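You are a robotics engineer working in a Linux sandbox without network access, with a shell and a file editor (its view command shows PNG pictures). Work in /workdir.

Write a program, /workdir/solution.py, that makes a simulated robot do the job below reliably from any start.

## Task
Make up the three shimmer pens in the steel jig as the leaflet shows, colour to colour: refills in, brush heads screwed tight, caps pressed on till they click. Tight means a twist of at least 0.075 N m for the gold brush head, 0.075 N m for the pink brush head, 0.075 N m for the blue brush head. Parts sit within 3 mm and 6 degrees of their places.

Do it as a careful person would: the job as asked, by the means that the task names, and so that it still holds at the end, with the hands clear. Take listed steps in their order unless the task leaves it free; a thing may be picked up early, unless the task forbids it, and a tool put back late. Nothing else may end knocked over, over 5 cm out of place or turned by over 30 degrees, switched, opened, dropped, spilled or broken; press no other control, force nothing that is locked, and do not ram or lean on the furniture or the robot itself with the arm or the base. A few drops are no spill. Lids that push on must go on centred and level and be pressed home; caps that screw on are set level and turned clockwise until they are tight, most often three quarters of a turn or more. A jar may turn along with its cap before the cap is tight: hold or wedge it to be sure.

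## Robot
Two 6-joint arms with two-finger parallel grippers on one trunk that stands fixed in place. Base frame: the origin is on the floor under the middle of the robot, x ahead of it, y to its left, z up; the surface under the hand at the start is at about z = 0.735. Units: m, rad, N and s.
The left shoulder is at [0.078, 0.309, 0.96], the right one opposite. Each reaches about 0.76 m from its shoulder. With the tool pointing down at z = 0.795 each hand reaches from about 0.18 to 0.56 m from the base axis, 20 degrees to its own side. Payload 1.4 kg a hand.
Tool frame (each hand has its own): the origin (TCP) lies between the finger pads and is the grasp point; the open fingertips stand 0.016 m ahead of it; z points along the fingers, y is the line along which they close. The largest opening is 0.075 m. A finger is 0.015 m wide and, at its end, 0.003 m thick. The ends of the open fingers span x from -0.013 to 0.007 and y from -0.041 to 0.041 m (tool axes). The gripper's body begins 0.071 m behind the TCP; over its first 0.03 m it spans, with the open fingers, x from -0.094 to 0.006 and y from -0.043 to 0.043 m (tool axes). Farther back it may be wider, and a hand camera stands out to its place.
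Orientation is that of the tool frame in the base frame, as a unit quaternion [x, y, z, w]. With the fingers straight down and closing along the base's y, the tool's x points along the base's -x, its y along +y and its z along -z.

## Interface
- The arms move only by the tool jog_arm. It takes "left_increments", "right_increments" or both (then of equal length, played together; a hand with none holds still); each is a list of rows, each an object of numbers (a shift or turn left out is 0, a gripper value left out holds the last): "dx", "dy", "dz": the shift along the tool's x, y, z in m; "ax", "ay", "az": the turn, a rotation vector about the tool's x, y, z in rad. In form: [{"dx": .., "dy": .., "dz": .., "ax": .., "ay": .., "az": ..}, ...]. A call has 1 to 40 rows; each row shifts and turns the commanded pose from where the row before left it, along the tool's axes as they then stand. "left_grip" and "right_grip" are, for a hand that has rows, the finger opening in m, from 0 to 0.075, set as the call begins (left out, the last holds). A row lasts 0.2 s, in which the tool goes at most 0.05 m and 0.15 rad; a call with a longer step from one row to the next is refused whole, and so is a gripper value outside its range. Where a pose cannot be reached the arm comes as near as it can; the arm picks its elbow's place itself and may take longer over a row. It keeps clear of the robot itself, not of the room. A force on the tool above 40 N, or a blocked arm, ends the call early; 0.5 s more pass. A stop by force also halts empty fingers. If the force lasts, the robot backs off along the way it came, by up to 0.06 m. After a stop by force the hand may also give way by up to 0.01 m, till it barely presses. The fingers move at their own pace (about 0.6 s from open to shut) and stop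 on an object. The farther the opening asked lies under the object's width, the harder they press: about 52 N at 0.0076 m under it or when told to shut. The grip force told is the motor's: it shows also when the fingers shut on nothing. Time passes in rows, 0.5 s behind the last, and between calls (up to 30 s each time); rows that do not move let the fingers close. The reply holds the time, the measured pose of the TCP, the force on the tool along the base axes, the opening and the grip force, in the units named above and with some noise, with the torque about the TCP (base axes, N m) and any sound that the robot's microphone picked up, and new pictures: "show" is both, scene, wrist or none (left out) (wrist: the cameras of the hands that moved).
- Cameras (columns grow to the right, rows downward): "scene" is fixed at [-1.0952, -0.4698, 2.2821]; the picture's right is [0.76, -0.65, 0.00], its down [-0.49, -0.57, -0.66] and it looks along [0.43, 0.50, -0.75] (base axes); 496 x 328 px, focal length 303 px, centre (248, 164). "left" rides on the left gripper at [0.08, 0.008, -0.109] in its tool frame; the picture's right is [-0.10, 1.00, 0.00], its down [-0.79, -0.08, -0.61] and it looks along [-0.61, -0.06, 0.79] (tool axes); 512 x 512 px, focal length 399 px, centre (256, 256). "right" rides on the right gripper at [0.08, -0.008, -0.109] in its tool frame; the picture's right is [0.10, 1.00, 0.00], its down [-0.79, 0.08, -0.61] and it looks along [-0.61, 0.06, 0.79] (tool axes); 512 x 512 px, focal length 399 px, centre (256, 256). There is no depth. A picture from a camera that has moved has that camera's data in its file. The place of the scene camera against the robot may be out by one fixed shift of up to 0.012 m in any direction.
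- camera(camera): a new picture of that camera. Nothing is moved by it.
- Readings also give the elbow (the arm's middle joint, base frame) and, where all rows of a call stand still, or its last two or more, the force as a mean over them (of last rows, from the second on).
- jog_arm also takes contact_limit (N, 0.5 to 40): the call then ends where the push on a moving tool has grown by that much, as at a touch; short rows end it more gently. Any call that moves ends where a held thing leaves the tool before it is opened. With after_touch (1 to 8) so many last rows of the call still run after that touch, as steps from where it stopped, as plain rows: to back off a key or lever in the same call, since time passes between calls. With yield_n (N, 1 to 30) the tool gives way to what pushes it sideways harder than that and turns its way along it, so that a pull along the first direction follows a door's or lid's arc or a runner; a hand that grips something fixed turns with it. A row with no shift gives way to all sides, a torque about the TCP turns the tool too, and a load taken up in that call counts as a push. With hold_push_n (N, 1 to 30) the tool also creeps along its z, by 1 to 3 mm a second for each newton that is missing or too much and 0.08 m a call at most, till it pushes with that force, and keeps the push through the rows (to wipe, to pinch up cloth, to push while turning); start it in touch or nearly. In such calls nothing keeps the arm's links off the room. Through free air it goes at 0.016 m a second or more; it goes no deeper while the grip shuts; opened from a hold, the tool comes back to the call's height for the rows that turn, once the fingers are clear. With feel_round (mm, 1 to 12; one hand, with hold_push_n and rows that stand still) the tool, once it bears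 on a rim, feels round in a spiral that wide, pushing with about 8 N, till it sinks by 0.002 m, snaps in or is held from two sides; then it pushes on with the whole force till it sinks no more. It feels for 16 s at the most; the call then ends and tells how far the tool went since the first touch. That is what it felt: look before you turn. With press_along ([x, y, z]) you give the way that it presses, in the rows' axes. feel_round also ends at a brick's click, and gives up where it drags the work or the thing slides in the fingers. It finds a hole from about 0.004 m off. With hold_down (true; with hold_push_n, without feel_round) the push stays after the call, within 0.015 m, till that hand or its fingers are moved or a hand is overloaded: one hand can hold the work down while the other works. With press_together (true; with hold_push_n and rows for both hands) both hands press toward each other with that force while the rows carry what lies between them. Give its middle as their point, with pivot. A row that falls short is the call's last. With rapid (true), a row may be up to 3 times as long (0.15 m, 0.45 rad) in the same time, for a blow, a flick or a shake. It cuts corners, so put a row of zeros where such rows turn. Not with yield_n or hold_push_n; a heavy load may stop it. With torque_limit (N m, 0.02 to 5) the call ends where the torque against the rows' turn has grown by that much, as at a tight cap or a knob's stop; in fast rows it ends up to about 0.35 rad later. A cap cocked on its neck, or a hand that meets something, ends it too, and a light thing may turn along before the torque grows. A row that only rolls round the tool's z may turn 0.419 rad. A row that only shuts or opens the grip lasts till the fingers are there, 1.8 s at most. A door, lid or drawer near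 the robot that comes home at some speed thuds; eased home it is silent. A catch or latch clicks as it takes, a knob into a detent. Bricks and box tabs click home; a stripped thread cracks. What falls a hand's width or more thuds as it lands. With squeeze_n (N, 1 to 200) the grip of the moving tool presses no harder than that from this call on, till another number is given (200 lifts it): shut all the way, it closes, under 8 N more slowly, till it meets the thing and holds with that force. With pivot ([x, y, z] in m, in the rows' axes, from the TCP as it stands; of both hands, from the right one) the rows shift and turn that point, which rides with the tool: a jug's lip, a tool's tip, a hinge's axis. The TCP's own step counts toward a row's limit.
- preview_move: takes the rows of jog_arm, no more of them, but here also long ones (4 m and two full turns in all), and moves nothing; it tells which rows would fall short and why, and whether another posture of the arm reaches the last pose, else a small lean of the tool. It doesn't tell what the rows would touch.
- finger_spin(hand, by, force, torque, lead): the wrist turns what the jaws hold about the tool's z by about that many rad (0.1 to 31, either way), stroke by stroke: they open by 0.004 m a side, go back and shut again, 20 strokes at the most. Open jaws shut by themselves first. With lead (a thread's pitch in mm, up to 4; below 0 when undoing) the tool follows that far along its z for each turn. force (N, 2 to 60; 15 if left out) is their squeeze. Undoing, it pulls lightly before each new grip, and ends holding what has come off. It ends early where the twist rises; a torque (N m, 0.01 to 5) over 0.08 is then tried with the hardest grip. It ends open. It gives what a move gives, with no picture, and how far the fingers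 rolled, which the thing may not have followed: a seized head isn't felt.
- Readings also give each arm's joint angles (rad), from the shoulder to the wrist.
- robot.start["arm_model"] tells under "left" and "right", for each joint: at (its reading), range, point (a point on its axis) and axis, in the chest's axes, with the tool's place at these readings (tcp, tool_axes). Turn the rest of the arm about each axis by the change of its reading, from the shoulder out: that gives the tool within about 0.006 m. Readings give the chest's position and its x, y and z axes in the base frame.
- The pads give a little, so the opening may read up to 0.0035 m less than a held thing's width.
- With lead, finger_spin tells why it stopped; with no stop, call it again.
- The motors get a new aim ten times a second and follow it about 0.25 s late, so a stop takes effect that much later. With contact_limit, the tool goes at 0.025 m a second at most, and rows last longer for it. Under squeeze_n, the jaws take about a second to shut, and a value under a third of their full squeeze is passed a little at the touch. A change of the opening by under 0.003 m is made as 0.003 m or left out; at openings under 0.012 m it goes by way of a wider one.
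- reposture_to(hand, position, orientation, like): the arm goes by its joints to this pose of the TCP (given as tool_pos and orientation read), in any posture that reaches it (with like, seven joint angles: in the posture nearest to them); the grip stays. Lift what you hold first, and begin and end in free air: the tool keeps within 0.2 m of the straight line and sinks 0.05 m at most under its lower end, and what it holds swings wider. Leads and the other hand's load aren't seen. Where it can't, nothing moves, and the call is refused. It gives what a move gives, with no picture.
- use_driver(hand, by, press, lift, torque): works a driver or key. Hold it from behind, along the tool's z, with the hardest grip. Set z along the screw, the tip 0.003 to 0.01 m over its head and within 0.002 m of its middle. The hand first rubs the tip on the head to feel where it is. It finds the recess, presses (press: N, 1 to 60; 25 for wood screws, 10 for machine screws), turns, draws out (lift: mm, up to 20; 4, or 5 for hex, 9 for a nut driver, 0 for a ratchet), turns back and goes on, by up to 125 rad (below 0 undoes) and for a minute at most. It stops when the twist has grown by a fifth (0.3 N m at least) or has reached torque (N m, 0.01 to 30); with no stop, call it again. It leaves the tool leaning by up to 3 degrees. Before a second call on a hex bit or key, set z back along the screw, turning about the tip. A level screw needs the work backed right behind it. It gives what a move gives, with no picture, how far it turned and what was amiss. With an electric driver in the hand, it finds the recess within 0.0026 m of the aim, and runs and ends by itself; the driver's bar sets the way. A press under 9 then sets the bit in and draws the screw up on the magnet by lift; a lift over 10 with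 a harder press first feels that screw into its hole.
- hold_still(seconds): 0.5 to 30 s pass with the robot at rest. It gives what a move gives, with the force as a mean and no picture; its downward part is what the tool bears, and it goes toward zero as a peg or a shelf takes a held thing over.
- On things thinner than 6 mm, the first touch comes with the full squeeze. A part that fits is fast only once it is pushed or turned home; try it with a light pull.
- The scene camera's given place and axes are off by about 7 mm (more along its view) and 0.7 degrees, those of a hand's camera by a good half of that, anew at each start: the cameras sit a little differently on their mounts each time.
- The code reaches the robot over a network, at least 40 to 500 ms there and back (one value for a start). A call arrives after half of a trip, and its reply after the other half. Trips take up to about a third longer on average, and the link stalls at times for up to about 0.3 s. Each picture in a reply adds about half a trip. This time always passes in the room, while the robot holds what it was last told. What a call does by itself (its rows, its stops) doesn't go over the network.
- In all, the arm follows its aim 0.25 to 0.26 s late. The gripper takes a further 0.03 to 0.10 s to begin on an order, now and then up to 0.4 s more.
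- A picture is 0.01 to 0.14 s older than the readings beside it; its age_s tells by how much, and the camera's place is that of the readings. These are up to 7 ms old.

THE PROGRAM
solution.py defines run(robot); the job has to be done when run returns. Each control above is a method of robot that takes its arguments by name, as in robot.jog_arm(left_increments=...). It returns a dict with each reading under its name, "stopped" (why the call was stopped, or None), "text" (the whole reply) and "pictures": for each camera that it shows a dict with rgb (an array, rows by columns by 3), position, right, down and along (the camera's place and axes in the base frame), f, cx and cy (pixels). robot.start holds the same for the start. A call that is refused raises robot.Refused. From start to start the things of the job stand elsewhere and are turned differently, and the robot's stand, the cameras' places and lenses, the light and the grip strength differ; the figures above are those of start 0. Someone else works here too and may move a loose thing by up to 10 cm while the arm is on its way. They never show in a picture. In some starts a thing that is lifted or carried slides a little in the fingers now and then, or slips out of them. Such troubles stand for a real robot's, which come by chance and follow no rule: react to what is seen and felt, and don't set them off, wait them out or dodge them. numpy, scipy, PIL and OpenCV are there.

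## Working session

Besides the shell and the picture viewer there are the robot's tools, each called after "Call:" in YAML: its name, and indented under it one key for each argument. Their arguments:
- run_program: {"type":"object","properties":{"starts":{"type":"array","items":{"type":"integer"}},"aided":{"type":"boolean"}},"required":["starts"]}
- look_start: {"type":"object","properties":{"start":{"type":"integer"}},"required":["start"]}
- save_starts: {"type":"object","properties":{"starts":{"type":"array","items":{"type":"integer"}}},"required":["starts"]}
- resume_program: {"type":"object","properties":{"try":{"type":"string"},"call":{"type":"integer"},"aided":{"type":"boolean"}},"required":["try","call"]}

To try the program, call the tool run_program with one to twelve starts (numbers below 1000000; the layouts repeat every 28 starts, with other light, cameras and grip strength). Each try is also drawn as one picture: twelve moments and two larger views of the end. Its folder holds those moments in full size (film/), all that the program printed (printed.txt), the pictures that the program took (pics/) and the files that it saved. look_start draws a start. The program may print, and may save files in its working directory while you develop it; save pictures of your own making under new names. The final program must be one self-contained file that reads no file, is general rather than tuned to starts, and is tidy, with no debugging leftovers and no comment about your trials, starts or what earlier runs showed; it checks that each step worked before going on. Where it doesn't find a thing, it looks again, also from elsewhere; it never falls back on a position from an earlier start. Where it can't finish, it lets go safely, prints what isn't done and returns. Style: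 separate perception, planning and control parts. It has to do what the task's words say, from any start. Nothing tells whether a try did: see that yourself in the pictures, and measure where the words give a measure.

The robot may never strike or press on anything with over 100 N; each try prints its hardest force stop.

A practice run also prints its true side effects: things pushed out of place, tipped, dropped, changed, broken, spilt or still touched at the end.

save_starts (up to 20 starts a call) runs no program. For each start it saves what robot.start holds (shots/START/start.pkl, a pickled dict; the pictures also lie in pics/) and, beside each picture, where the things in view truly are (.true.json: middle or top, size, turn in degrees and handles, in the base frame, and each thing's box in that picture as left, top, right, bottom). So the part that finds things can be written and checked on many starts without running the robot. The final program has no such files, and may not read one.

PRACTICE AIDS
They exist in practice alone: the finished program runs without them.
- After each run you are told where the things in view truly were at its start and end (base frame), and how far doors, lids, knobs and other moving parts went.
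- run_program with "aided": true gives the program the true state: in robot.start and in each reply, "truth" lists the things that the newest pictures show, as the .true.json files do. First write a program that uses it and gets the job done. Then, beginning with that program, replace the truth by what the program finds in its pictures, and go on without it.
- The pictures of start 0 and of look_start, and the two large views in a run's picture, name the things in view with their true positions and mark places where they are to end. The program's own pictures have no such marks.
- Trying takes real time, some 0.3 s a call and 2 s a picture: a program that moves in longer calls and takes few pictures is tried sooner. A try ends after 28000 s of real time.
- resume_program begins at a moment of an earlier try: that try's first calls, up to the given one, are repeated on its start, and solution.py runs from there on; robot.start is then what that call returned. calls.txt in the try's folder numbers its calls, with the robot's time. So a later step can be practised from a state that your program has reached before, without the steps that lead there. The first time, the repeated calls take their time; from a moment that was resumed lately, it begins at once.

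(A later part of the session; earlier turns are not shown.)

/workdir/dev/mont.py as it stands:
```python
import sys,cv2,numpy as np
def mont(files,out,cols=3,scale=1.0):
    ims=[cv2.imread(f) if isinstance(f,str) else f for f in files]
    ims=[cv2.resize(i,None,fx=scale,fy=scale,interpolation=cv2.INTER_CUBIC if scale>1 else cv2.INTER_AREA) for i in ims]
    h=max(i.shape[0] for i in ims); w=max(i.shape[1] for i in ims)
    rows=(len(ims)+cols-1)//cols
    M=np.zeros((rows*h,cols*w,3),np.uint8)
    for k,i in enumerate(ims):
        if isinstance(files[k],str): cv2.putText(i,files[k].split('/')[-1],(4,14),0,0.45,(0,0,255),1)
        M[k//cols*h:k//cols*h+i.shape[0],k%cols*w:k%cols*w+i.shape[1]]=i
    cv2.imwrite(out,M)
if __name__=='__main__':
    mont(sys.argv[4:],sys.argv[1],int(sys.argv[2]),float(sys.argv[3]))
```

```bash
cd /workdir && ls dev dev/src runs && cat dev/build.sh && cat dev/src/01_geometry.py dev/src/02_things.py
```

```text
dev:
build.sh
e1.py
e2.py
e3.py
e4.py
e5.py
grid.py
kin.py
lib.py
lib0.py
mont.py
ortho.py
plot.py
src
t1.py
t10.py
t11.py
t2.py
t3.py
t4.py
t5.py
t6.py
t7.py
t8.py
t9.py

dev/src:
01_geometry.py
02_things.py
03_kinematics.py
04_perception.py

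runs:
002_start1
004_start0
005_start0
006_start0
006_start2
006_start5
006_start7
007_start0
008_start0
008_start2
#!/bin/bash
cd /workdir
python3 - "$@" <<'P'
import sys,glob
parts=[open(f).read().strip('\n') for f in sorted(glob.glob('dev/src/*.py'))]
open('dev/lib.py','w').write('\n\n\n'.join(parts)+'\n')
parts+=[open(f).read().strip('\n') for f in sys.argv[1:]]
open('solution.py','w').write('\n\n\n'.join(parts)+'\n')
P
python3 -m py_compile solution.py
"""Make up three shimmer pens in the steel jig: barrels, refills, brush heads, caps.

The arms' own readings are too coarse for this work, so every hand picture is located on the
cutting mat's grid. The "world" frame below is that of the grid, laid as near to the base frame
as it goes. Poses are 4 x 4 matrices; a part's frame has its origin in the middle of its lower
end and its z along its axis. Units: m, rad, N, s.
"""
from dataclasses import dataclass

import cv2
import numpy as np
from scipy.spatial import ConvexHull, cKDTree
from scipy.spatial.transform import Rotation


# ======================================================================================
# Geometry
# ======================================================================================

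X, Y, Z = np.eye(3)
DEG = np.pi / 180


def unit(v):
    return v / (np.linalg.norm(v, axis=-1, keepdims=True) + 1e-12)


def wrap(angle, period=2 * np.pi):
    return (angle + period / 2) % period - period / 2


def heading(angle):
    return np.array([np.cos(angle), np.sin(angle), 0.0])


def azimuth(v):
    return np.arctan2(v[1], v[0])


def rot(vector):
    return cv2.Rodrigues(np.asarray(vector, float))[0]


def rotvec(matrix):
    return Rotation.from_matrix(matrix).as_rotvec()


def pose(position=(0, 0, 0), rotation=np.eye(3)):
    T = np.eye(4)
    T[:3, :3], T[:3, 3] = rotation, position
    return T


def inv(T):
    return pose(-T[:3, :3].T @ T[:3, 3], T[:3, :3].T)


def apply(T, points):
    return np.asarray(points) @ T[:3, :3].T + T[:3, 3]


def from_twist(twist):
    return pose(twist[:3], rot(twist[3:]))


def to_twist(T):
    return np.r_[T[:3, 3], rotvec(T[:3, :3])]


def shifted(T, shift):
    return pose(T[:3, 3] + shift, T[:3, :3])


def turned(T, vector, about):
    """T turned by a rotation vector about a point."""
    R = rot(vector)
    return pose(about + R @ (T[:3, 3] - about), R @ T[:3, :3])


def swing(a, b):
    """The least rotation vector that turns direction a into direction b."""
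    normal = np.cross(a, b)
    return unit(normal) * np.arctan2(np.linalg.norm(normal), a @ b)


def blend(A, B, share):
    turn = rotvec(A[:3, :3].T @ B[:3, :3])
    return pose(A[:3, 3] + share * (B[:3, 3] - A[:3, 3]), A[:3, :3] @ rot(share * turn))


def axis_pose(origin, axis):
    return pose(origin, rot(swing(Z, unit(axis))))


def tool_axes(bearing, lean):
    """Fingers closing level and leaning from straight down toward a bearing.

    A positive lean takes the hand camera under the fingers, a negative one over them.
    """
    return rot(bearing * Z) @ rot(-lean * Y) @ np.diag([-1.0, 1.0, -1.0])


class Piece:
    """A convex piece of a thing, with the paint that it shows."""

    def __init__(self, points, paint=None):
        self.points = np.asarray(points, float)
        self.paint = paint
        self.planes = np.unique(ConvexHull(self.points).equations.round(6), axis=0)

    def distance(self, points):
        """A lower bound of each point's distance, below zero inside."""
        return (points @ self.planes[:, :3].T + self.planes[:, 3]).max(axis=-1)

    def hides(self, eye, points, grow=0.0):
        """Which points lie in or behind the piece, seen from the eye."""
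        start = self.planes[:, :3] @ eye + self.planes[:, 3] - grow
        rate = (points - eye) @ self.planes[:, :3].T
        share = -start / np.where(np.abs(rate) < 1e-12, 1e-12, rate)
        enter = np.where(rate < 0, share, 0.0).max(axis=1)
        leave = np.where(rate >= 0, share, 1.0).min(axis=1)
        return enter < np.minimum(leave, 1.0)


def box(xs, ys, zs, paint=None):
    return Piece([(x, y, z) for x in xs for y in ys for z in zs], paint)


def lathe(profile, paint=None, sides=32):
    """A piece turned about z from (height, radius) pairs."""
    angles = np.arange(sides) * 2 * np.pi / sides
    return Piece([r * heading(a) + z * Z for z, r in profile for a in angles], paint)
# ======================================================================================
# What the things and the hands look like
# ======================================================================================

COLOURS = ("gold", "pink", "blue")
GRID_PITCH = 0.02
DESK_Z = 0.735
MAT_Z = 0.741
MAT_DEPTH, MAT_WIDTH = 0.33, 0.68
JIG_HEIGHT = 0.03
JIG_HALF = (0.032, 0.095)
SOCKET_PITCH = 0.06
SOCKET_DEPTH = 0.025
TAG_X, TAG_HALF_WIDTH = (-0.0323, -0.0173), 0.0155
NECK_LENGTH = 0.008
COLLAR_LENGTH = 0.022


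@dataclass
class Kind:
    """One kind of part. 'body' paint is the pen's own colour."""
    name: str
    length: float
    radius: float
    profile: list
    sides: int = 32

    def __post_init__(self):
        self.pieces = [lathe(rings, paint, self.sides if i == 0 else 32)
                       for i, (paint, rings) in enumerate(self.profile)]
        self.heights = np.arange(0.001, self.length, 0.002)
        rings = np.array([ring for _, rings in self.profile for ring in rings])
        self.radii = np.interp(self.heights, rings[:, 0], rings[:, 1])
        ends = [rings[-1][0] for _, rings in self.profile]
        self.paints = np.array([self.profile[i][0] for i in np.searchsorted(ends, self.heights)])


BARREL = Kind("barrel", 0.085, 0.009, [
    ("body", [(0.0, 0.0104), (0.077, 0.0104)]),
    ("body", [(0.077, 0.0073), (0.085, 0.0072)])], sides=6)
REFILL = Kind("refill", 0.085, 0.0048, [
    ("body", [(0.0, 0.0048), (0.073, 0.0048)]),
    ("white", [(0.073, 0.0048), (0.085, 0.0048)])])
HEAD = Kind("brush head", 0.0575, 0.011, [
    ("body", [(0.0, 0.0104), (0.002, 0.0109), (0.0205, 0.0109), (0.022, 0.0099)]),
    ("body", [(0.022, 0.0077), (0.030, 0.0077), (0.0345, 0.006), (0.038, 0.0038)]),
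    ("metal", [(0.038, 0.0028), (0.043, 0.0028)]),
    ("white", [(0.043, 0.0027), (0.048, 0.003), (0.0575, 0.0004)])])
CAP = Kind("cap", 0.043, 0.0105, [
    ("body", [(0.0, 0.0105), (0.002, 0.0105)]),
    ("metal", [(0.002, 0.0107), (0.006, 0.0107)]),
    ("body", [(0.006, 0.0105), (0.041, 0.0105), (0.043, 0.009)])])

JIG_BLOCK = box((-JIG_HALF[0], JIG_HALF[0]), (-JIG_HALF[1], JIG_HALF[1]), (-JIG_HEIGHT, 0.0))

# Hand, in the tool frame. A finger's y is measured outward from its pad.
FINGER_PIECES = [
    [(0.0065, y, z) for y, z in ((0, 0.016), (0.003, 0.016), (0, -0.014), (0.0076, -0.014))]
    + [(x, y, z) for x, z, t in ((-0.004, 0.016, 0.003), (-0.031, -0.014, 0.0076)) for y in (0, t)],
    [(x, y, z) for z, back, t in ((-0.014, -0.031, 0.0076), (-0.034, -0.05, 0.016))
     for x in (0.0065, back) for y in (0, t)],
    [(x, y, z) for z, back, t in ((-0.034, -0.05, 0.016), (-0.052, -0.094, 0.024),
                                  (-0.07, -0.094, 0.024))
     for x in (0.0065, back) for y in (0, t)]]
FINGERS = {sign: [Piece(np.array(points) * (1, sign, 1)) for points in FINGER_PIECES]
           for sign in (-1, 1)}
HAND_BODY = [box((-0.094, 0.0065), (-0.05, 0.05), (-0.095, -0.062)),
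             box((-0.08, -0.01), (-0.033, 0.033), (-0.2, -0.095)),
             box((-0.01, 0.07), (-0.014, 0.014), (-0.128, -0.114)),
             box((0.062, 0.11), (-0.027, 0.027), (-0.14, -0.095))]
# Edges of a finger that its own camera sees against the background, each from end to end.
FINGER_EDGES = np.array([
    [(0.0064, 0.0240, -0.0552), (0.0062, 0.0076, -0.0140)],
    [(0.0062, 0.0076, -0.0140), (0.0060, 0.0026, 0.0150)],
    [(0.0060, 0.0026, 0.0160), (0.0060, 0.0000, 0.0160)],
    [(-0.0030, 0.0000, 0.0150), (-0.0169, 0.0000, 0.0000)],
    [(-0.0169, 0.0000, 0.0000), (-0.0400, 0.0015, -0.0260)]])


def hand_solids(tool, opening):
    """The hand's convex pieces, each with its pose."""
    solids = [(piece, tool) for piece in HAND_BODY]
    for sign, pieces in FINGERS.items():
        solids += [(piece, tool @ pose(sign * opening / 2 * Y)) for piece in pieces]
    return solids


@dataclass
class Part:
    kind: Kind
    colour: str
    pose: np.ndarray = None

    def __str__(self):
        return f"{self.colour} {self.kind.name}"

    @property
    def axis(self):
        return self.pose[:3, 2]

    def at(self, height):
        return self.pose[:3, 3] + height * self.axis

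    @property
    def middle(self):
        return self.at(self.kind.length / 2)

    def solids(self):
        return [(piece, self.pose) for piece in self.kind.pieces]

    def balls(self):
        """The part as a row of balls: x, y, z, radius."""
        heights, radii = self.kind.heights[1::2], self.kind.radii[1::2]
        inset = np.clip(heights, radii * 0.6, self.kind.length - radii * 0.6)
        return np.c_[self.pose[:3, 3] + inset[:, None] * self.axis, radii]
```

```bash
cd /workdir && cat dev/src/03_kinematics.py dev/src/04_perception.py
```

```text
# ======================================================================================
# Arm models: as the motors read it, and as it truly stands
# ======================================================================================

JOINTS = [0, 1, 3, 4, 5, 6]


class Chain:
    """An arm by its readings: a base yaw, three parallel pitch joints, a wrist yaw and a roll."""

    def __init__(self, model, chest):
        self.rest = np.array(model["at"])[JOINTS]
        self.limits = np.array(model["range"])[JOINTS]
        self.points = np.array(model["point"])[JOINTS] + chest
        self.axes = unit(np.array(model["axis"])[JOINTS])
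        axes = Rotation.from_matrix(np.array(model["tool_axes"]).T).as_matrix()
        self.rest_tool = pose(np.array(model["tcp"]) + chest, axes)
        yaw, roll = self.axes[4:]
        self.wrist = self.points[5] + roll * ((self.points[4] - self.points[5]) @ roll)
        self.wrist_in_tool = apply(inv(self.rest_tool), self.wrist)
        self.outward = np.cross(self.axes[1], Z)
        self.upper = self._planar(self.points[2] - self.points[1])
        self.fore = self._planar(self.points[3] - self.points[2])
        self.yaw_terms = self.axes[1] @ roll, self.axes[1] @ np.cross(yaw, roll)

    def _planar(self, v):
        return complex(v[2], v @ self.outward)

    def frames(self, q):
        """The tool's pose, and a point and the direction of each joint's axis."""
        R, t, points, axes = np.eye(3), np.zeros(3), [], []
        for point, axis, turn in zip(self.points, self.axes, q - self.rest):
            points.append(R @ point + t)
            axes.append(R @ axis)
            R = R @ rot(axis * turn)
            t = points[-1] - R @ point
        return pose(t, R) @ self.rest_tool, np.array(points), np.array(axes)

    def forward(self, q):
        return self.frames(q)[0]

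    def jacobian(self, q, point=(0, 0, 0)):
        """Of a point given in the tool frame: three rows of shift, three of turn."""
        tool, points, axes = self.frames(q)
        return np.vstack([np.cross(axes, apply(tool, point) - points).T, axes.T])

    def inverse(self, tool):
        """The elbow-up joint angles for a tool pose, or None out of reach."""
        pitch_axis, yaw_axis, roll_axis = self.axes[1], self.axes[4], self.axes[5]
        wrist = apply(tool, self.wrist_in_tool) - self.points[0]
        base = wrap(azimuth(wrist) - azimuth(self.outward))
        back = rot(-base * Z)
        R = back @ tool[:3, :3] @ self.rest_tool[:3, :3].T
        v = R @ roll_axis
        a, b = self.yaw_terms
        yaw = np.arcsin(np.clip(pitch_axis @ v / np.hypot(a, b) * np.sign(b), -1, 1)) - np.arctan(a / b)
        yawed = rot(yaw * yaw_axis)
        pitch = np.angle(self._planar(v) / self._planar(yawed @ roll_axis))
        pitched = rot(pitch * pitch_axis)
        w = yawed.T @ pitched.T @ R @ yaw_axis
        roll = np.arctan2(np.cross(yaw_axis, w) @ roll_axis, yaw_axis @ w)
        reach = self._planar(back @ wrist + self.points[0] - self.points[1]
                             - pitched @ (self.wrist - self.points[3]))
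        cosine = (abs(reach) ** 2 - abs(self.upper) ** 2 - abs(self.fore) ** 2) / (
            2 * abs(self.upper) * abs(self.fore))
        if abs(cosine) >= 1:
            return None
        elbow = np.arccos(cosine) - np.angle(self.fore / self.upper)
        shoulder = np.angle(reach / (self.upper + self.fore * np.exp(1j * elbow)))
        q = self.rest + [base * self.axes[0][2], shoulder, elbow, pitch - shoulder - elbow, yaw, roll]
        q[[3, 5]] = wrap(q[[3, 5]])
        return q

    def room(self, q):
        """The least angle left to a joint's end, a stretched elbow or a wrist turned square."""
        bend = q[2] - self.rest[2] + np.angle(self.fore / self.upper)
        ends = np.minimum(q - self.limits[:, 0], self.limits[:, 1] - q)
        return min(ends.min(), (bend - 0.2) / 2, ends[4] - 0.3)


class Calibration:
    """Where a tool truly is in the world for given joint readings, learnt from pictures.

    The unknowns: the pose of the arm's base, six joint offsets and the give of two wrist joints
    under the hand's weight.
    """
    SPREAD = np.r_[0.02, 0.02, 0.006, 0.012, 0.015, 0.02, 0.015, 0.015, 0.015, 0.06, 0.06, 0.06,
                   0.003, 0.003]
    USUAL = np.r_[np.zeros(12), 0.007, 0.007]
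    BACKLASH = np.array([0.0021, 0.0, 0.0, 0.0023, 0.0026, 0.0012])
    HAND_WEIGHT, HAND_MIDDLE = 12.0, np.array([-0.04, 0.0, -0.115])

    def __init__(self, chain):
        self.chain = chain
        self.values = self.USUAL.copy()
        self.sightings = []
        self.last_miss = None

    def _terms(self, q, play):
        """The joints' turn by backlash, and the weight's torque on them."""
        torque = -self.HAND_WEIGHT * self.chain.jacobian(q, self.HAND_MIDDLE)[2]
        return self.BACKLASH * np.clip(torque / 0.15 - play, -1, 1), torque

    def _model(self, q, slack, torque):
        """The modelled tool pose and its derivatives by the unknowns."""
        true = q + slack + self.values[6:12]
        true[3:5] += self.values[12:] * torque[3:5]
        tool, points, axes = self.chain.frames(true)
        foot = self.chain.points[0]
        base = shifted(turned(np.eye(4), self.values[3:6], foot), self.values[:3])
        joints = np.vstack([np.cross(axes, tool[:3, 3] - points).T, axes.T])
        tilt = np.vstack([np.cross(np.eye(3), tool[:3, 3] - foot).T, np.eye(3)])
        return base @ tool, np.hstack([np.eye(6)[:, :3], tilt, joints, joints[:, 3:5] * torque[3:5]])

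    def tool(self, q, play=0.0):
        tool = self._model(q, *self._terms(q, play))[0]
        if self.last_miss is None:
            return tool
        where, miss = self.last_miss
        return tool @ from_twist(miss * np.exp(-np.sum((q - where) ** 2) / 0.35 ** 2))

    def joints(self, tool, play=0.0):
        """The joint readings at which the tool truly has this pose, or None."""
        q = self.chain.inverse(shifted(tool, -self.values[:3]))
        if q is None:
            q = self.chain.inverse(shifted(tool, -0.04 * unit((tool[:3, 3] - self.chain.points[0]) * (1, 1, 0))))
        for _ in range(3):
            if q is None:
                break
            q = self.chain.inverse(tool @ inv(self.tool(q, play)) @ self.chain.forward(q))
        return q

    def learn(self, q, play, tool, weight=1.0):
        """Take in that the tool was seen at this pose."""
        terms = self._terms(q, play)
        near = [s for s in self.sightings if np.abs(s[0] - q).max() < 0.08]
        if len(near) >= 2:
            self.sightings = [s for s in self.sightings if s is not near[0]]
        self.sightings.append((q.copy(), terms, tool.copy(), weight))
        noise = np.r_[[0.0006] * 3, [0.002] * 3]
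        for _ in range(4 if len(self.sightings) < 6 else 1):
            rows, misses = [np.diag(1 / self.SPREAD)], [(self.USUAL - self.values) / self.SPREAD]
            for at, their_terms, seen, trust in self.sightings:
                model, derivatives = self._model(at, *their_terms)
                miss = np.r_[(seen - model)[:3, 3], rotvec(seen[:3, :3] @ model[:3, :3].T)] / noise
                if len(self.sightings) >= 6:
                    trust = trust / np.sqrt(1 + miss @ miss / 30)
                rows.append(trust * derivatives / noise[:, None])
                misses.append(trust * miss)
            self.values += np.linalg.lstsq(np.vstack(rows), np.concatenate(misses), rcond=None)[0]
        self.last_miss = q.copy(), to_twist(inv(self._model(q, *terms)[0]) @ tool)

    def move_world(self, shift):
        """Count the grid's cells from another crossing."""
        self.values[:3] += shift
        self.sightings = [(q, terms, shifted(tool, shift), w) for q, terms, tool, w in self.sightings]
# ======================================================================================
# Perception
# ======================================================================================

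MAT_RGB = np.array([95.0, 125.0, 105.0])


def sample(image, uv):
    """Bilinear values at picture points; a pixel's middle is at +0.5."""
    flat = np.asarray(uv, np.float32).reshape(-1, 2) - 0.5
    padded = np.vstack([flat, np.zeros((-len(flat) % 512, 2), np.float32)]).reshape(-1, 512, 2)
    values = cv2.remap(image, padded[..., 0], padded[..., 1], cv2.INTER_LINEAR,
                       borderMode=cv2.BORDER_REPLICATE)
    return values.reshape((-1,) + image.shape[2:])[:len(flat)].reshape(uv.shape[:-1] + image.shape[2:])


def ramp(value, low, high):
    return np.clip((value - low) / (high - low), 0, 1)


def paint_likeness(rgb, paint):
    """From 0 to 1: how much white-balanced colours look like a paint."""
    r, g, b = np.moveaxis(rgb, -1, 0)
    top = rgb.max(axis=-1) + 6
    if paint == "blue":
        like = ramp((b - r) / top, 0.18, 0.36) * ramp((b - g) / top, 0.03, 0.14)
    elif paint == "pink":
        like = ramp((r - g) / top, 0.14, 0.27) * ramp((b - g) / top, -0.12, -0.01)
    elif paint == "gold":
        like = ramp((g - b) / top, 0.33, 0.46) * ramp((r - g) / top, -0.08, 0.03)
    else:
        like = ramp((top - 6 - rgb.min(axis=-1)) / top, 0.24, 0.14) * ramp(top, 60, 95)
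    return like * ramp(top, 22, 40)


def picture_pose(picture):
    axes = np.column_stack([picture["right"], picture["down"], picture["along"]])
    return pose(picture["position"], Rotation.from_matrix(axes).as_matrix())


class View:
    """One hand picture with the camera's true pose in the world."""

    def __init__(self, picture, camera):
        self.rgb = picture["rgb"].astype(np.float32)
        self.focal = picture["f"]
        self.centre = np.array([picture["cx"], picture["cy"]])
        self.size = np.array(self.rgb.shape[1::-1])
        self.camera = camera
        self.hands = []
        self.on_grid = False
        self._maps = {}

    @property
    def eye(self):
        return self.camera[:3, 3]

    def project(self, points):
        local = (points - self.eye) @ self.camera[:3, :3]
        return local[..., :2] / np.maximum(local[..., 2:], 1e-3) * self.focal + self.centre

    def own_rays(self, uv):
        return np.c_[(uv - self.centre) / self.focal, np.ones(len(uv))]

    def on_plane(self, uv, z):
        rays = self.own_rays(uv) @ self.camera[:3, :3].T
        return self.eye + rays * ((z - self.eye[2]) / np.minimum(rays[:, 2:], -1e-6))

    def within(self, uv, margin=2):
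        return ((uv > margin) & (uv < self.size - margin)).all(axis=-1)

    def paint_map(self, paint):
        if paint not in self._maps:
            like = paint_likeness(cv2.GaussianBlur(self.rgb, (0, 0), 0.7), paint)
            self._maps[paint] = like.astype(np.float32)
        return self._maps[paint]

    def open_map(self):
        """1 where no hand is in the way."""
        if "open" not in self._maps:
            mask = np.ones(self.size[::-1], np.uint8)
            for piece, where in self.hands:
                points = apply(where, piece.points)
                if ((points - self.eye) @ self.camera[:3, 2]).min() > 0.01:
                    cv2.fillConvexPoly(mask, cv2.convexHull(self.project(points).astype(np.int32)), 0)
            mask[[0, -1]] = mask[:, [0, -1]] = 0
            self._maps["open"] = cv2.erode(mask, np.ones((5, 5), np.uint8)).astype(np.float32)
        return self._maps["open"]


# ---- the camera's pose from the mat's grid ----

def grid_ridges(rgb):
    """Points on thin bright lines over green, their normals, and the green beside them."""
    grey = cv2.GaussianBlur(rgb.mean(axis=2), (0, 0), 1.1)
    gx, gy = cv2.Sobel(grey, -1, 1, 0, ksize=1) / 2, cv2.Sobel(grey, -1, 0, 1, ksize=1) / 2
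    xx, yy = cv2.Sobel(grey, -1, 2, 0, ksize=1), cv2.Sobel(grey, -1, 0, 2, ksize=1)
    xy = cv2.Sobel(gx, -1, 0, 1, ksize=1) / 2
    root = np.hypot(xx - yy, 2 * xy)
    across, along = (xx + yy - root) / 2, (xx + yy + root) / 2
    ridge = (across < -1.0) & (np.abs(along) < -0.5 * across)
    ridge[:4] = ridge[-4:] = ridge[:, :4] = ridge[:, -4:] = False
    v, u = np.nonzero(ridge)
    if len(u) < 100:
        return None
    angle = np.arctan2(*[cv2.GaussianBlur(c * ridge, (0, 0), 2.2)[v, u] for c in (-2 * xy, yy - xx)]) / 2
    normal = np.c_[np.cos(angle), np.sin(angle)]
    offset = normal * (-(gx[v, u] * normal[:, 0] + gy[v, u] * normal[:, 1]) / across[v, u])[:, None]
    uv = np.c_[u, v] + 0.5 + offset
    smooth = cv2.GaussianBlur(rgb, (0, 0), 0.9)
    sides = sample(smooth, np.array([uv + 3.5 * normal, uv - 3.5 * normal]))
    r, g, b = np.moveaxis(sides, -1, 0)
    level = sides.mean(axis=2)
    keep = (((g > 1.05 * r + 2) & (g > 0.85 * b) & (g > 30)).all(axis=0) & (np.abs(offset) <= 0.55).all(axis=1)
            & (np.abs(level[0] - level[1]) < 0.8 * (grey[v, u] - level.mean(axis=0)) + 2))
    uv, normal, green = uv[keep], normal[keep], sides.mean(axis=0)[keep]
    if len(uv) < 100:
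        return None
    i, j = cKDTree(uv).query_pairs(16, output_type="ndarray").T
    alike = np.abs((normal[i] * normal[j]).sum(axis=1)) > 0.93
    i, j = np.r_[i[alike], j[alike]], np.r_[j[alike], i[alike]]
    dx, dy = (uv[j] - uv[i]).T
    for width in (2.2, 0.9):
        inside = np.abs(dx * normal[i, 0] + dy * normal[i, 1]) < width
        n, sx, sy, xx, yy, xy = [np.bincount(i, inside * term, len(uv))
                                 for term in (1.0, dx, dy, dx * dx, dy * dy, dx * dy)]
        xx, yy, xy = xx - sx * sx / (n + 1), yy - sy * sy / (n + 1), xy - sx * sy / (n + 1)
        angle = np.arctan2(2 * xy, xx - yy) / 2
        normal = np.c_[-np.sin(angle), np.cos(angle)]
    long = xx + yy > 300
    return uv[long], normal[long], green[long]


def weighted_step(jacobian, residual, weight, damping):
    weighted = (jacobian * weight[:, None]).T
    information = weighted @ jacobian + damping
    return -np.linalg.solve(information, weighted @ residual), information


def locate_on_grid(view):
    """The camera pose nearest to the view's own that fits the grid, how sure it is (m), and the
    mat's colour; or None."""
    found = grid_ridges(view.rgb)
    if found is None or len(found[0]) < 200:
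        return None
    uv, normal, green = found
    rays = view.own_rays(uv)
    planes = unit(np.cross(rays, np.c_[-normal[:, 1], normal[:, 0], np.zeros(len(uv))]))
    R, eye = view.camera[:3, :3], view.eye.copy()
    for scale in (0.2, 0.12, 0.08, 0.05, 0.03, 0.02, 0.015, 0.015):
        world = planes @ R.T
        runs = (np.abs(world[:, 1]) < np.abs(world[:, 0])).astype(int)
        miss = world[np.arange(len(runs)), runs]
        step, _ = weighted_step(np.cross(world, np.eye(3)[runs]), miss,
                                (1 + (miss / scale) ** 2) ** -2, 0.03 * np.eye(3))
        R = rot(step) @ R
    keep = (np.abs(miss) < 0.05) & (rays @ R[2] < -0.15)
    rays, runs, green = rays[keep], runs[keep], green[keep]
    if np.bincount(runs, minlength=2).min() < 40:
        return None
    crossed, index, lines = 1 - runs, np.arange(len(runs)), np.eye(3)[runs]
    world = unit(rays @ R.T)
    slope, weight = world[index, crossed] / -world[:, 2], world[:, 2] ** 4
    heights = eye[2] - MAT_Z + np.arange(-0.025, 0.025, 0.0007)
    waves = np.array([np.exp(2j * np.pi / GRID_PITCH * np.outer(heights, slope[own])) @ weight[own]
                      / weight[own].sum() for own in (crossed == 0, crossed == 1)])
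    best = np.abs(waves).sum(axis=0).argmax()
    eye = np.r_[-np.angle(waves[:, best]) * GRID_PITCH / (2 * np.pi), heights[best] + MAT_Z]
    for scale in (4, 3, 2, 1.5, 1, 0.7, 0.5, 0.4, 0.4, 0.4):
        world = rays @ R.T
        to_line = world * ((MAT_Z - eye[2]) / world[:, 2:])
        to_line[index, crossed] -= wrap((eye + to_line)[index, crossed], GRID_PITCH)
        plane = np.cross(to_line, lines)
        per_pixel = np.linalg.norm((plane @ R)[:, :2], axis=1) / view.focal
        miss = (plane * world).sum(axis=1) / per_pixel
        jacobian = np.c_[np.cross(world, lines), np.cross(world, plane)] / per_pixel[:, None]
        step, information = weighted_step(jacobian, miss, (1 + (miss / scale) ** 2) ** -2, 10 * np.eye(6))
        eye, R = eye + step[:3], rot(step[3:]) @ R
    fits = np.abs(miss) < 0.7
    if min(fits[runs == 0].mean(), fits[runs == 1].mean()) < 0.75:
        return None
    eye[:2] = view.eye[:2] + wrap(eye[:2] - view.eye[:2], GRID_PITCH)
    doubt = np.sqrt(np.trace(np.linalg.inv(information)[:3, :3]))
    return pose(eye, R), doubt, np.median(green[fits], axis=0)


# ---- fitting outlines to edges ----

def find_edges(view, uv, normal, reach, inside):
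    """How far along each outward normal the edge of a thing lies, and whether one was found.

    'inside' tells from 0 to 1 how much colours look like the thing.
    """
    steps = np.arange(-reach - 2.5, reach + 2.6, 0.5)
    tangent = np.c_[-normal[:, 1], normal[:, 0]]
    line = uv[:, None] + steps[:, None] * normal[:, None]
    profile = np.mean([sample(view.rgb, line + k * tangent[:, None]) for k in (-1, 0, 1)], axis=0)
    change = profile[:, 2:] - profile[:, :-2]
    grey = change.mean(axis=2, keepdims=True)
    strength = np.sqrt(grey[..., 0] ** 2 + 1.5 * ((change - grey) ** 2).sum(axis=2))
    like = inside(profile)
    middle, offsets = strength[:, 4:-4], steps[5:-5]
    before = np.maximum(like[:, 1:-9], like[:, :-10])
    after = np.minimum(like[:, 9:-1], like[:, 10:])
    peak = (middle >= strength[:, 3:-5]) & (middle >= strength[:, 5:-3])
    score = peak * np.sqrt(middle) * np.maximum(before - 0.8 * after, 0) * np.exp(-0.5 * (offsets / reach) ** 2)
    best, rows = score.argmax(axis=1), np.arange(len(uv))
    around = np.arange(-2, 3)
    mass = np.maximum(strength[rows[:, None], best[:, None] + 4 + around] - 0.5 * middle[rows, best, None], 0)
    return offsets[best] + 0.5 * (mass @ around) / (mass.sum(axis=1) + 1e-6), score[rows, best] > 0.9


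def along_segments(view, starts, ends, spacing):
    """Points spaced evenly in the picture along a chain of segments, with their normals."""
    span = view.project(ends) - view.project(starts)
    lengths = np.linalg.norm(span, axis=1)
    edges = np.r_[0, np.cumsum(lengths)]
    marks = np.arange(spacing / 2, min(edges[-1], 4000), spacing)
    i = np.searchsorted(edges, marks) - 1
    share = ((marks - edges[i]) / lengths[i])[:, None]
    return starts[i] + share * (ends[i] - starts[i]), unit(span[i] @ [[0, -1], [1, 0]])


def outline(view, piece, where, blockers):
    """Points on a piece's outline that the view can see, with their outward normals."""
    points = apply(where, piece.points)
    hull = points[cv2.convexHull(view.project(points).astype(np.float32), returnPoints=False)[:, 0]]
    points, normals = along_segments(view, hull, np.roll(hull, -1, axis=0), 2.5)
    seen = view.within(view.project(points), 6)
    for other, its_pose, grow in blockers:
        if other is not piece or its_pose is not where:
            local = inv(its_pose)
            seen[seen] = ~other.hides(apply(local, view.eye), apply(local, points[seen]), grow)
    return points[seen], normals[seen]


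@dataclass
class Fit:
    pose: np.ndarray
    support: float
    count: int
    doubt: np.ndarray


def fit_pose(marks, start, spread, pivot, reaches):
    """Move a thing from 'start' till its marks lie on edges in the pictures.

    marks(pose) lists (view, points, normals, inside). 'spread' says how far the thing may shift
    and turn about the pivot, along and about the world's axes, as six figures or a covariance.
    """
    spread = np.asarray(spread, float)
    prior = np.linalg.inv(spread) if spread.ndim == 2 else np.diag(spread ** -2)
    twist, where, information = np.zeros(6), start, prior
    support = count = 0
    for reach in reaches:
        rows, gaps, asked = [], [], 0
        for view, points, normals, inside in marks(where):
            asked += len(points)
            if not len(points):
                continue
            gap, found = find_edges(view, view.project(points), normals, reach, inside)
            local = (points - view.eye) @ view.camera[:3, :3]
            pull = np.c_[normals, -(normals * local[:, :2]).sum(axis=1) / local[:, 2]]
            pull = (pull * view.focal / local[:, 2:]) @ view.camera[:3, :3].T
            rows.append(np.c_[pull, np.cross(points - pivot - twist[:3], pull), np.ones(len(pull))][found])
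            gaps.append(gap[found])
        if sum(map(len, gaps)) < 8:
            return Fit(start, 0.0, 0, np.linalg.inv(prior))
        rows, gaps = np.vstack(rows), np.concatenate(gaps)
        step, full_prior = np.zeros(7), np.diag(np.r_[np.zeros(6), 0.1 ** -2])
        full_prior[:6, :6] = prior
        for scale in (reach, reach / 2, max(reach / 4, 0.5), max(reach / 6, 0.5)):
            weighted = rows.T * (1 + ((gaps - rows @ step) / scale) ** 2) ** -2 / 0.8 ** 2
            information = weighted @ rows + full_prior
            step = np.linalg.solve(information, weighted @ gaps - full_prior @ np.r_[twist, 0])
        twist = twist + step[:6]
        where = shifted(turned(start, twist[3:], pivot), twist[:3])
        count = int((np.abs(gaps - rows @ step) < 1.0).sum())
        support = count / asked
    return Fit(where, support, count, np.linalg.inv(information)[:6, :6])


def fit_part(part, views, spread, blockers=(), reaches=(7, 4, 2.5, 2), pivot=None):
    """Fit a part's outline in some views; blockers are the solids that may hide it."""
    def marks(where):
        own = [(piece, where, -0.0001) for piece in part.kind.pieces]
        others = [(piece, at, 0.0005) for piece, at in blockers]
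        for view in views:
            hands = [(piece, at, 0.0) for piece, at in view.hands]
            for piece in part.kind.pieces:
                if piece.paint != "metal":
                    paint = part.colour if piece.paint == "body" else piece.paint
                    yield (view, *outline(view, piece, where, own + others + hands),
                           lambda rgb, paint=paint: paint_likeness(rgb, paint))
    return fit_pose(marks, part.pose, spread, part.middle if pivot is None else pivot, reaches)


def fit_mount(shots, mount):
    """The camera's pose in the tool frame, from (picture, opening) pairs that show bare fingers."""
    views = [(View(picture, mount), opening) for picture, opening in shots]

    def dark(rgb):
        return ramp(rgb.max(axis=-1), 85, 60)

    def marks(where):
        for view, opening in views:
            for sign in (-1, 1):
                edges = apply(where, (FINGER_EDGES + opening / 2 * Y) * (1, sign, 1))
                for edge in edges:
                    margin = 0.12 * (edge[1] - edge[0])
                    points, normals = along_segments(view, edge[:1] + margin, edge[1:] - margin, 2.0)
                    seen = view.within(view.project(points), 12)
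                    yield view, points[seen], -sign * normals[seen], dark
    fit = fit_pose(marks, np.eye(4), [0.004] * 3 + [0.006] * 3, mount[:3, 3], (24, 14, 8, 4, 2.5, 2))
    return inv(fit.pose) @ mount, fit.support
```

```bash
cd /workdir && python3 - <<'P'
import re
s=open('dev/src/02_things.py').read()
a=s.index('FINGER_EDGES = np.array([')
b=s.index('def hand_solids')
s=s[:a]+'''FINGER_EDGES = np.array([
    [(0.00616, 0.02455, -0.05366), (0.00616, 0.00738, -0.01263)],
    [(0.00591, 0.00760, -0.01258), (0.00602, 0.00240, 0.01639)],
    [(0.00555, 0.00260, 0.01569), (0.00554, 0.00000, 0.01415)],
    [(-0.00341, 0.00004, 0.01629), (-0.01717, 0.00004, 0.00115)],
    [(-0.01716, 0.00001, 0.00115), (-0.04053, 0.00160, -0.02469)]])


'''+s[b:]
open('dev/src/02_things.py','w').write(s)
P
cat dev/e4.py; cat dev/kin.py; ls start0/pics; cat shots/0/pics/*right*.true.json | head -c 2500
```

```text
def tool(az,tilt,roll=0.0):
    return Rz(az)@Ry(-tilt)@DOWN@Rz(roll)
def run(robot):
    log=[]; shots=[]
    R=JArm(robot,'right',log); L=JArm(robot,'left',log)
    def shot(A):
        c=robot.camera(camera=A.side); shots.append((A.side,A.qc,R.last if R.last['time_s']>L.last['time_s'] else L.last,c['pictures'][A.side]))
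    R.go([0.42,-0.16,1.0],tool(1.1,0.8),still=2)
    for roll,g in ((0,0.075),(0,0.02),(-0.5,0.02),(-1.0,0.02),(-1.57,0.02),(-1.57,0.075),(0.8,0.02),(1.57,0.02)):
        L.go([0.47,0.08,0.90],tool(0,0.0,roll),still=3,grip=g); shot(R)
    L.go([0.47,0.08,0.98],tool(0,0.0,0),still=3,grip=0.02); shot(R)
    pickle.dump(dict(start=robot.start,shots=shots),open('log.pkl','wb'))
import numpy as np, pickle
from scipy.spatial.transform import Rotation as Rot
np.set_printoptions(precision=4, suppress=True, linewidth=170)
DOWN = np.array([[-1,0,0],[0,1,0],[0,0,-1.]])
def skew(v): return np.array([[0,-v[2],v[1]],[v[2],0,-v[0]],[-v[1],v[0],0]])
def rot(v):
    a=np.sqrt(v[0]*v[0]+v[1]*v[1]+v[2]*v[2])
    if a<1e-12: return np.eye(3)
    K=skew(np.asarray(v)/a); return np.eye(3)+np.sin(a)*K+(1-np.cos(a))*K@K
def logr(R): return Rot.from_matrix(R).as_rotvec()
def Rz(a): return rot([0,0,a])
def Ry(a): return rot([0,a,0])
def Rx(a): return rot([a,0,0])
def pose(p,R):
    T=np.eye(4); T[:3,:3]=R; T[:3,3]=p; return T
IDX=[0,1,3,4,5,6]
class Kin:
    def __init__(s,start,side):
        m=start['arm_model'][side]
        s.at=np.array(m['at'])[IDX]; s.rng=np.array(m['range'])[IDX]
        s.pt=np.array(m['point'])[IDX]+np.round(start['chest position'],2)
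        s.ax=np.array(m['axis'])[IDX]; s.ax/=np.linalg.norm(s.ax,axis=1)[:,None]
        s.T0=pose(np.array(m['tcp'])+np.round(start['chest position'],2),Rot.from_matrix(np.array(m['tool_axes']).T).as_matrix())
    def chain(s,q):
        R=np.eye(3); t=np.zeros(3); P=[];A=[]
        for i in range(6):
            P.append(R@s.pt[i]+t); A.append(R@s.ax[i])
            r=rot(s.ax[i]*(q[i]-s.at[i]))
            t=t+R@(s.pt[i]-r@s.pt[i]); R=R@r
        return pose(t,R)@s.T0,np.array(P),np.array(A)
    def fk(s,q): return s.chain(q)[0]
    def jac(s,q):
        T,P,A=s.chain(q)
        return T,np.vstack([np.cross(A,T[:3,3]-P).T,A.T])
    def ik(s,T,q,it=40):
        q=np.array(q,float)
        for _ in range(it):
            Tc,J=s.jac(q)
            e=np.r_[T[:3,3]-Tc[:3,3],0.3*logr(T[:3,:3]@Tc[:3,:3].T)]
            if np.linalg.norm(e)<1e-6: break
            J[3:]*=0.3
            d=np.linalg.solve(J.T@J+1e-6*np.eye(6)+0.02*(e@e)*np.eye(6),J.T@e)
            q=np.clip(q+d*min(1,0.5/np.abs(d).max()),s.rng[:,0],s.rng[:,1])
            q[2]=max(q[2],0.3)
        return q,np.linalg.norm(e)
def meas(r,side):
    return pose(r[side+'_tool_pos'],Rot.from_quat(r[side+'_orientation']).as_matrix())
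def qof(r,side): return np.array(r[side+'_joint angles'])[IDX]
def row(Ta,Tb):
    D=np.linalg.inv(Ta)@Tb; v=logr(D[:3,:3])
    return dict(dx=float(D[0,3]),dy=float(D[1,3]),dz=float(D[2,3]),ax=float(v[0]),ay=float(v[1]),az=float(v[2]))
class JArm:
    def __init__(s,robot,side,log):
        s.robot,s.side,s.log=robot,side,log
        s.k=Kin(robot.start,side); s.qc=s.k.at.copy(); s.last=robot.start
    def goq(s,q,dq=0.08,still=0,grip=None,**kw):
        q=np.array(q,float)
        n=max(1,int(np.ceil(np.abs(q-s.qc).max()/dq)))
        while True:
            Ts=[s.k.fk(s.qc+(q-s.qc)*i/n) for i in range(n+1)]
            rows=[row(a,b) for a,b in zip(Ts,Ts[1:])]
            if all(np.linalg.norm([r['dx'],r['dy'],r['dz']])<0.045 and np.linalg.norm([r['ax'],r['ay'],r['az']])<0.14 for r in rows): break
            n+=1
        rows+=[dict(dx=0.)]*still
        if grip is not None: kw[s.side+'_grip']=grip
        for i in range(0,len(rows),40):
            s.last=s.robot.jog_arm(**{s.side+'_increments':rows[i:i+40]},**kw)
        s.qc=q; s.log.append((s.side,q.copy(),s.last))
        return s.last
    def go(s,p,R,**kw):
        q,e=s.k.ik(pose(p,R),s.qc)
        if e>1e-3: print('unreach',p,e)
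        return s.goq(q,**kw)
000_left.json
000_left.png
000_right.json
000_right.png
000_scene.json
000_scene.png
{"time_s": 0.0, "things": [{"name": "gold pen barrel", "centre": [0.47, 0.15, 0.783], "size": [0.018, 0.021, 0.085], "yaw": -90.0, "tilt": 0, "foot_top_z": [0.741, 0.826]}, {"name": "blue pen barrel", "centre": [0.47, 0.205, 0.783], "size": [0.018, 0.021, 0.085], "yaw": -90.0, "tilt": 0, "foot_top_z": [0.741, 0.826]}, {"name": "gold brush head", "centre": [0.445, -0.37, 0.751], "size": [0.022, 0.022, 0.057], "yaw": -128.0, "tilt": 90, "foot_top_z": [0.738, 0.765], "box": [337, 285, 357, 311]}, {"name": "pink brush head", "centre": [0.477, -0.198, 0.752], "size": [0.022, 0.022, 0.057], "yaw": 161.0, "tilt": 90, "foot_top_z": [0.737, 0.767], "box": [480, 304, 512, 328]}, {"name": "blue pen cap", "centre": [0.574, -0.421, 0.749], "size": [0.022, 0.022, 0.043], "yaw": -140.0, "tilt": 102, "foot_top_z": [0.732, 0.767], "box": [284, 348, 319, 371]}, {"name": "blue t-shirt", "centre": [0.391, -0.806, 0.765], "corners": [[0.302, -0.828, 0.809], [0.462, -0.911, 0.737], [0.484, -0.758, 0.736], [0.293, -0.73, 0.753]], "top_z": 0.835, "own_corners": [[0.359, -0.818, 0.744], [0.385, -0.825, 0.736], [0.449, -0.893, 0.736], [0.364, -0.707, 0.737]], "lies_open": 0.21, "neck": [0.435, -0.79, 0.737], "box": [0, 139, 41, 290]}]}
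```

Call:
look_start:
  start: 0

```text
time_s: 0.0
left_tool_pos: [0.2808, 0.4372, 0.9636]
left_orientation: [-0.004, 1.0, 0.001, -0.009]
left_ft_force: [0.8, -0.2, 0.4]
left_ft_torque: [0.03, 0.01, -0.02]
left_gripper_width: 0.0751
left_gripper_force: 0.0
left_joint angles: [-0.475, 0.115, 0.0, 1.773, 1.269, 1.58, -0.466]
left_elbow: [0.105, 0.3231, 1.2221]
right_tool_pos: [0.2405, -0.4885, 0.9641]
right_orientation: [0.005, 1.0, -0.001, -0.006]
right_ft_force: [0.2, -0.7, 0.2]
right_ft_torque: [-0.01, 0.03, -0.03]
right_gripper_width: 0.0751
right_gripper_force: 0.1
right_joint angles: [-0.695, 0.091, 0.0, 1.796, 1.264, 1.58, -0.684]
right_elbow: [0.0939, -0.3279, 1.223]
chest position: [-0.0001, -0.0002, 0.9599]
chest axes: [[1.0, 0.0, 0.0], [0.0, 1.0, 0.0], [0.0, 0.0, 1.0]]
pictures: runs/009_start0/pics/000_scene.png, runs/009_start0/pics/000_right.png, runs/009_start0/pics/000_left.png
```

```bash
cd /workdir && python3 dev/mont.py /tmp/m.png 3 1.2 runs/009_start0/pics/000_scene.png runs/009_start0/pics/000_right.png runs/009_start0/pics/000_left.png; ls runs/005_start0/pics runs/007_start0/pics | head -40
```

```text
runs/005_start0/pics:
000_left.json
000_left.png
000_right.json
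000_right.png
000_scene.json
000_scene.png

runs/007_start0/pics:
000_left.json
000_left.png
000_right.json
000_right.png
000_scene.json
000_scene.png
004_right.json
004_right.png
006_right.json
006_right.png
008_right.json
008_right.png
011_right.json
011_right.png
013_right.json
013_right.png
015_right.json
015_right.png
019_right.json
019_right.png
021_right.json
021_right.png
024_right.json
024_right.png
```

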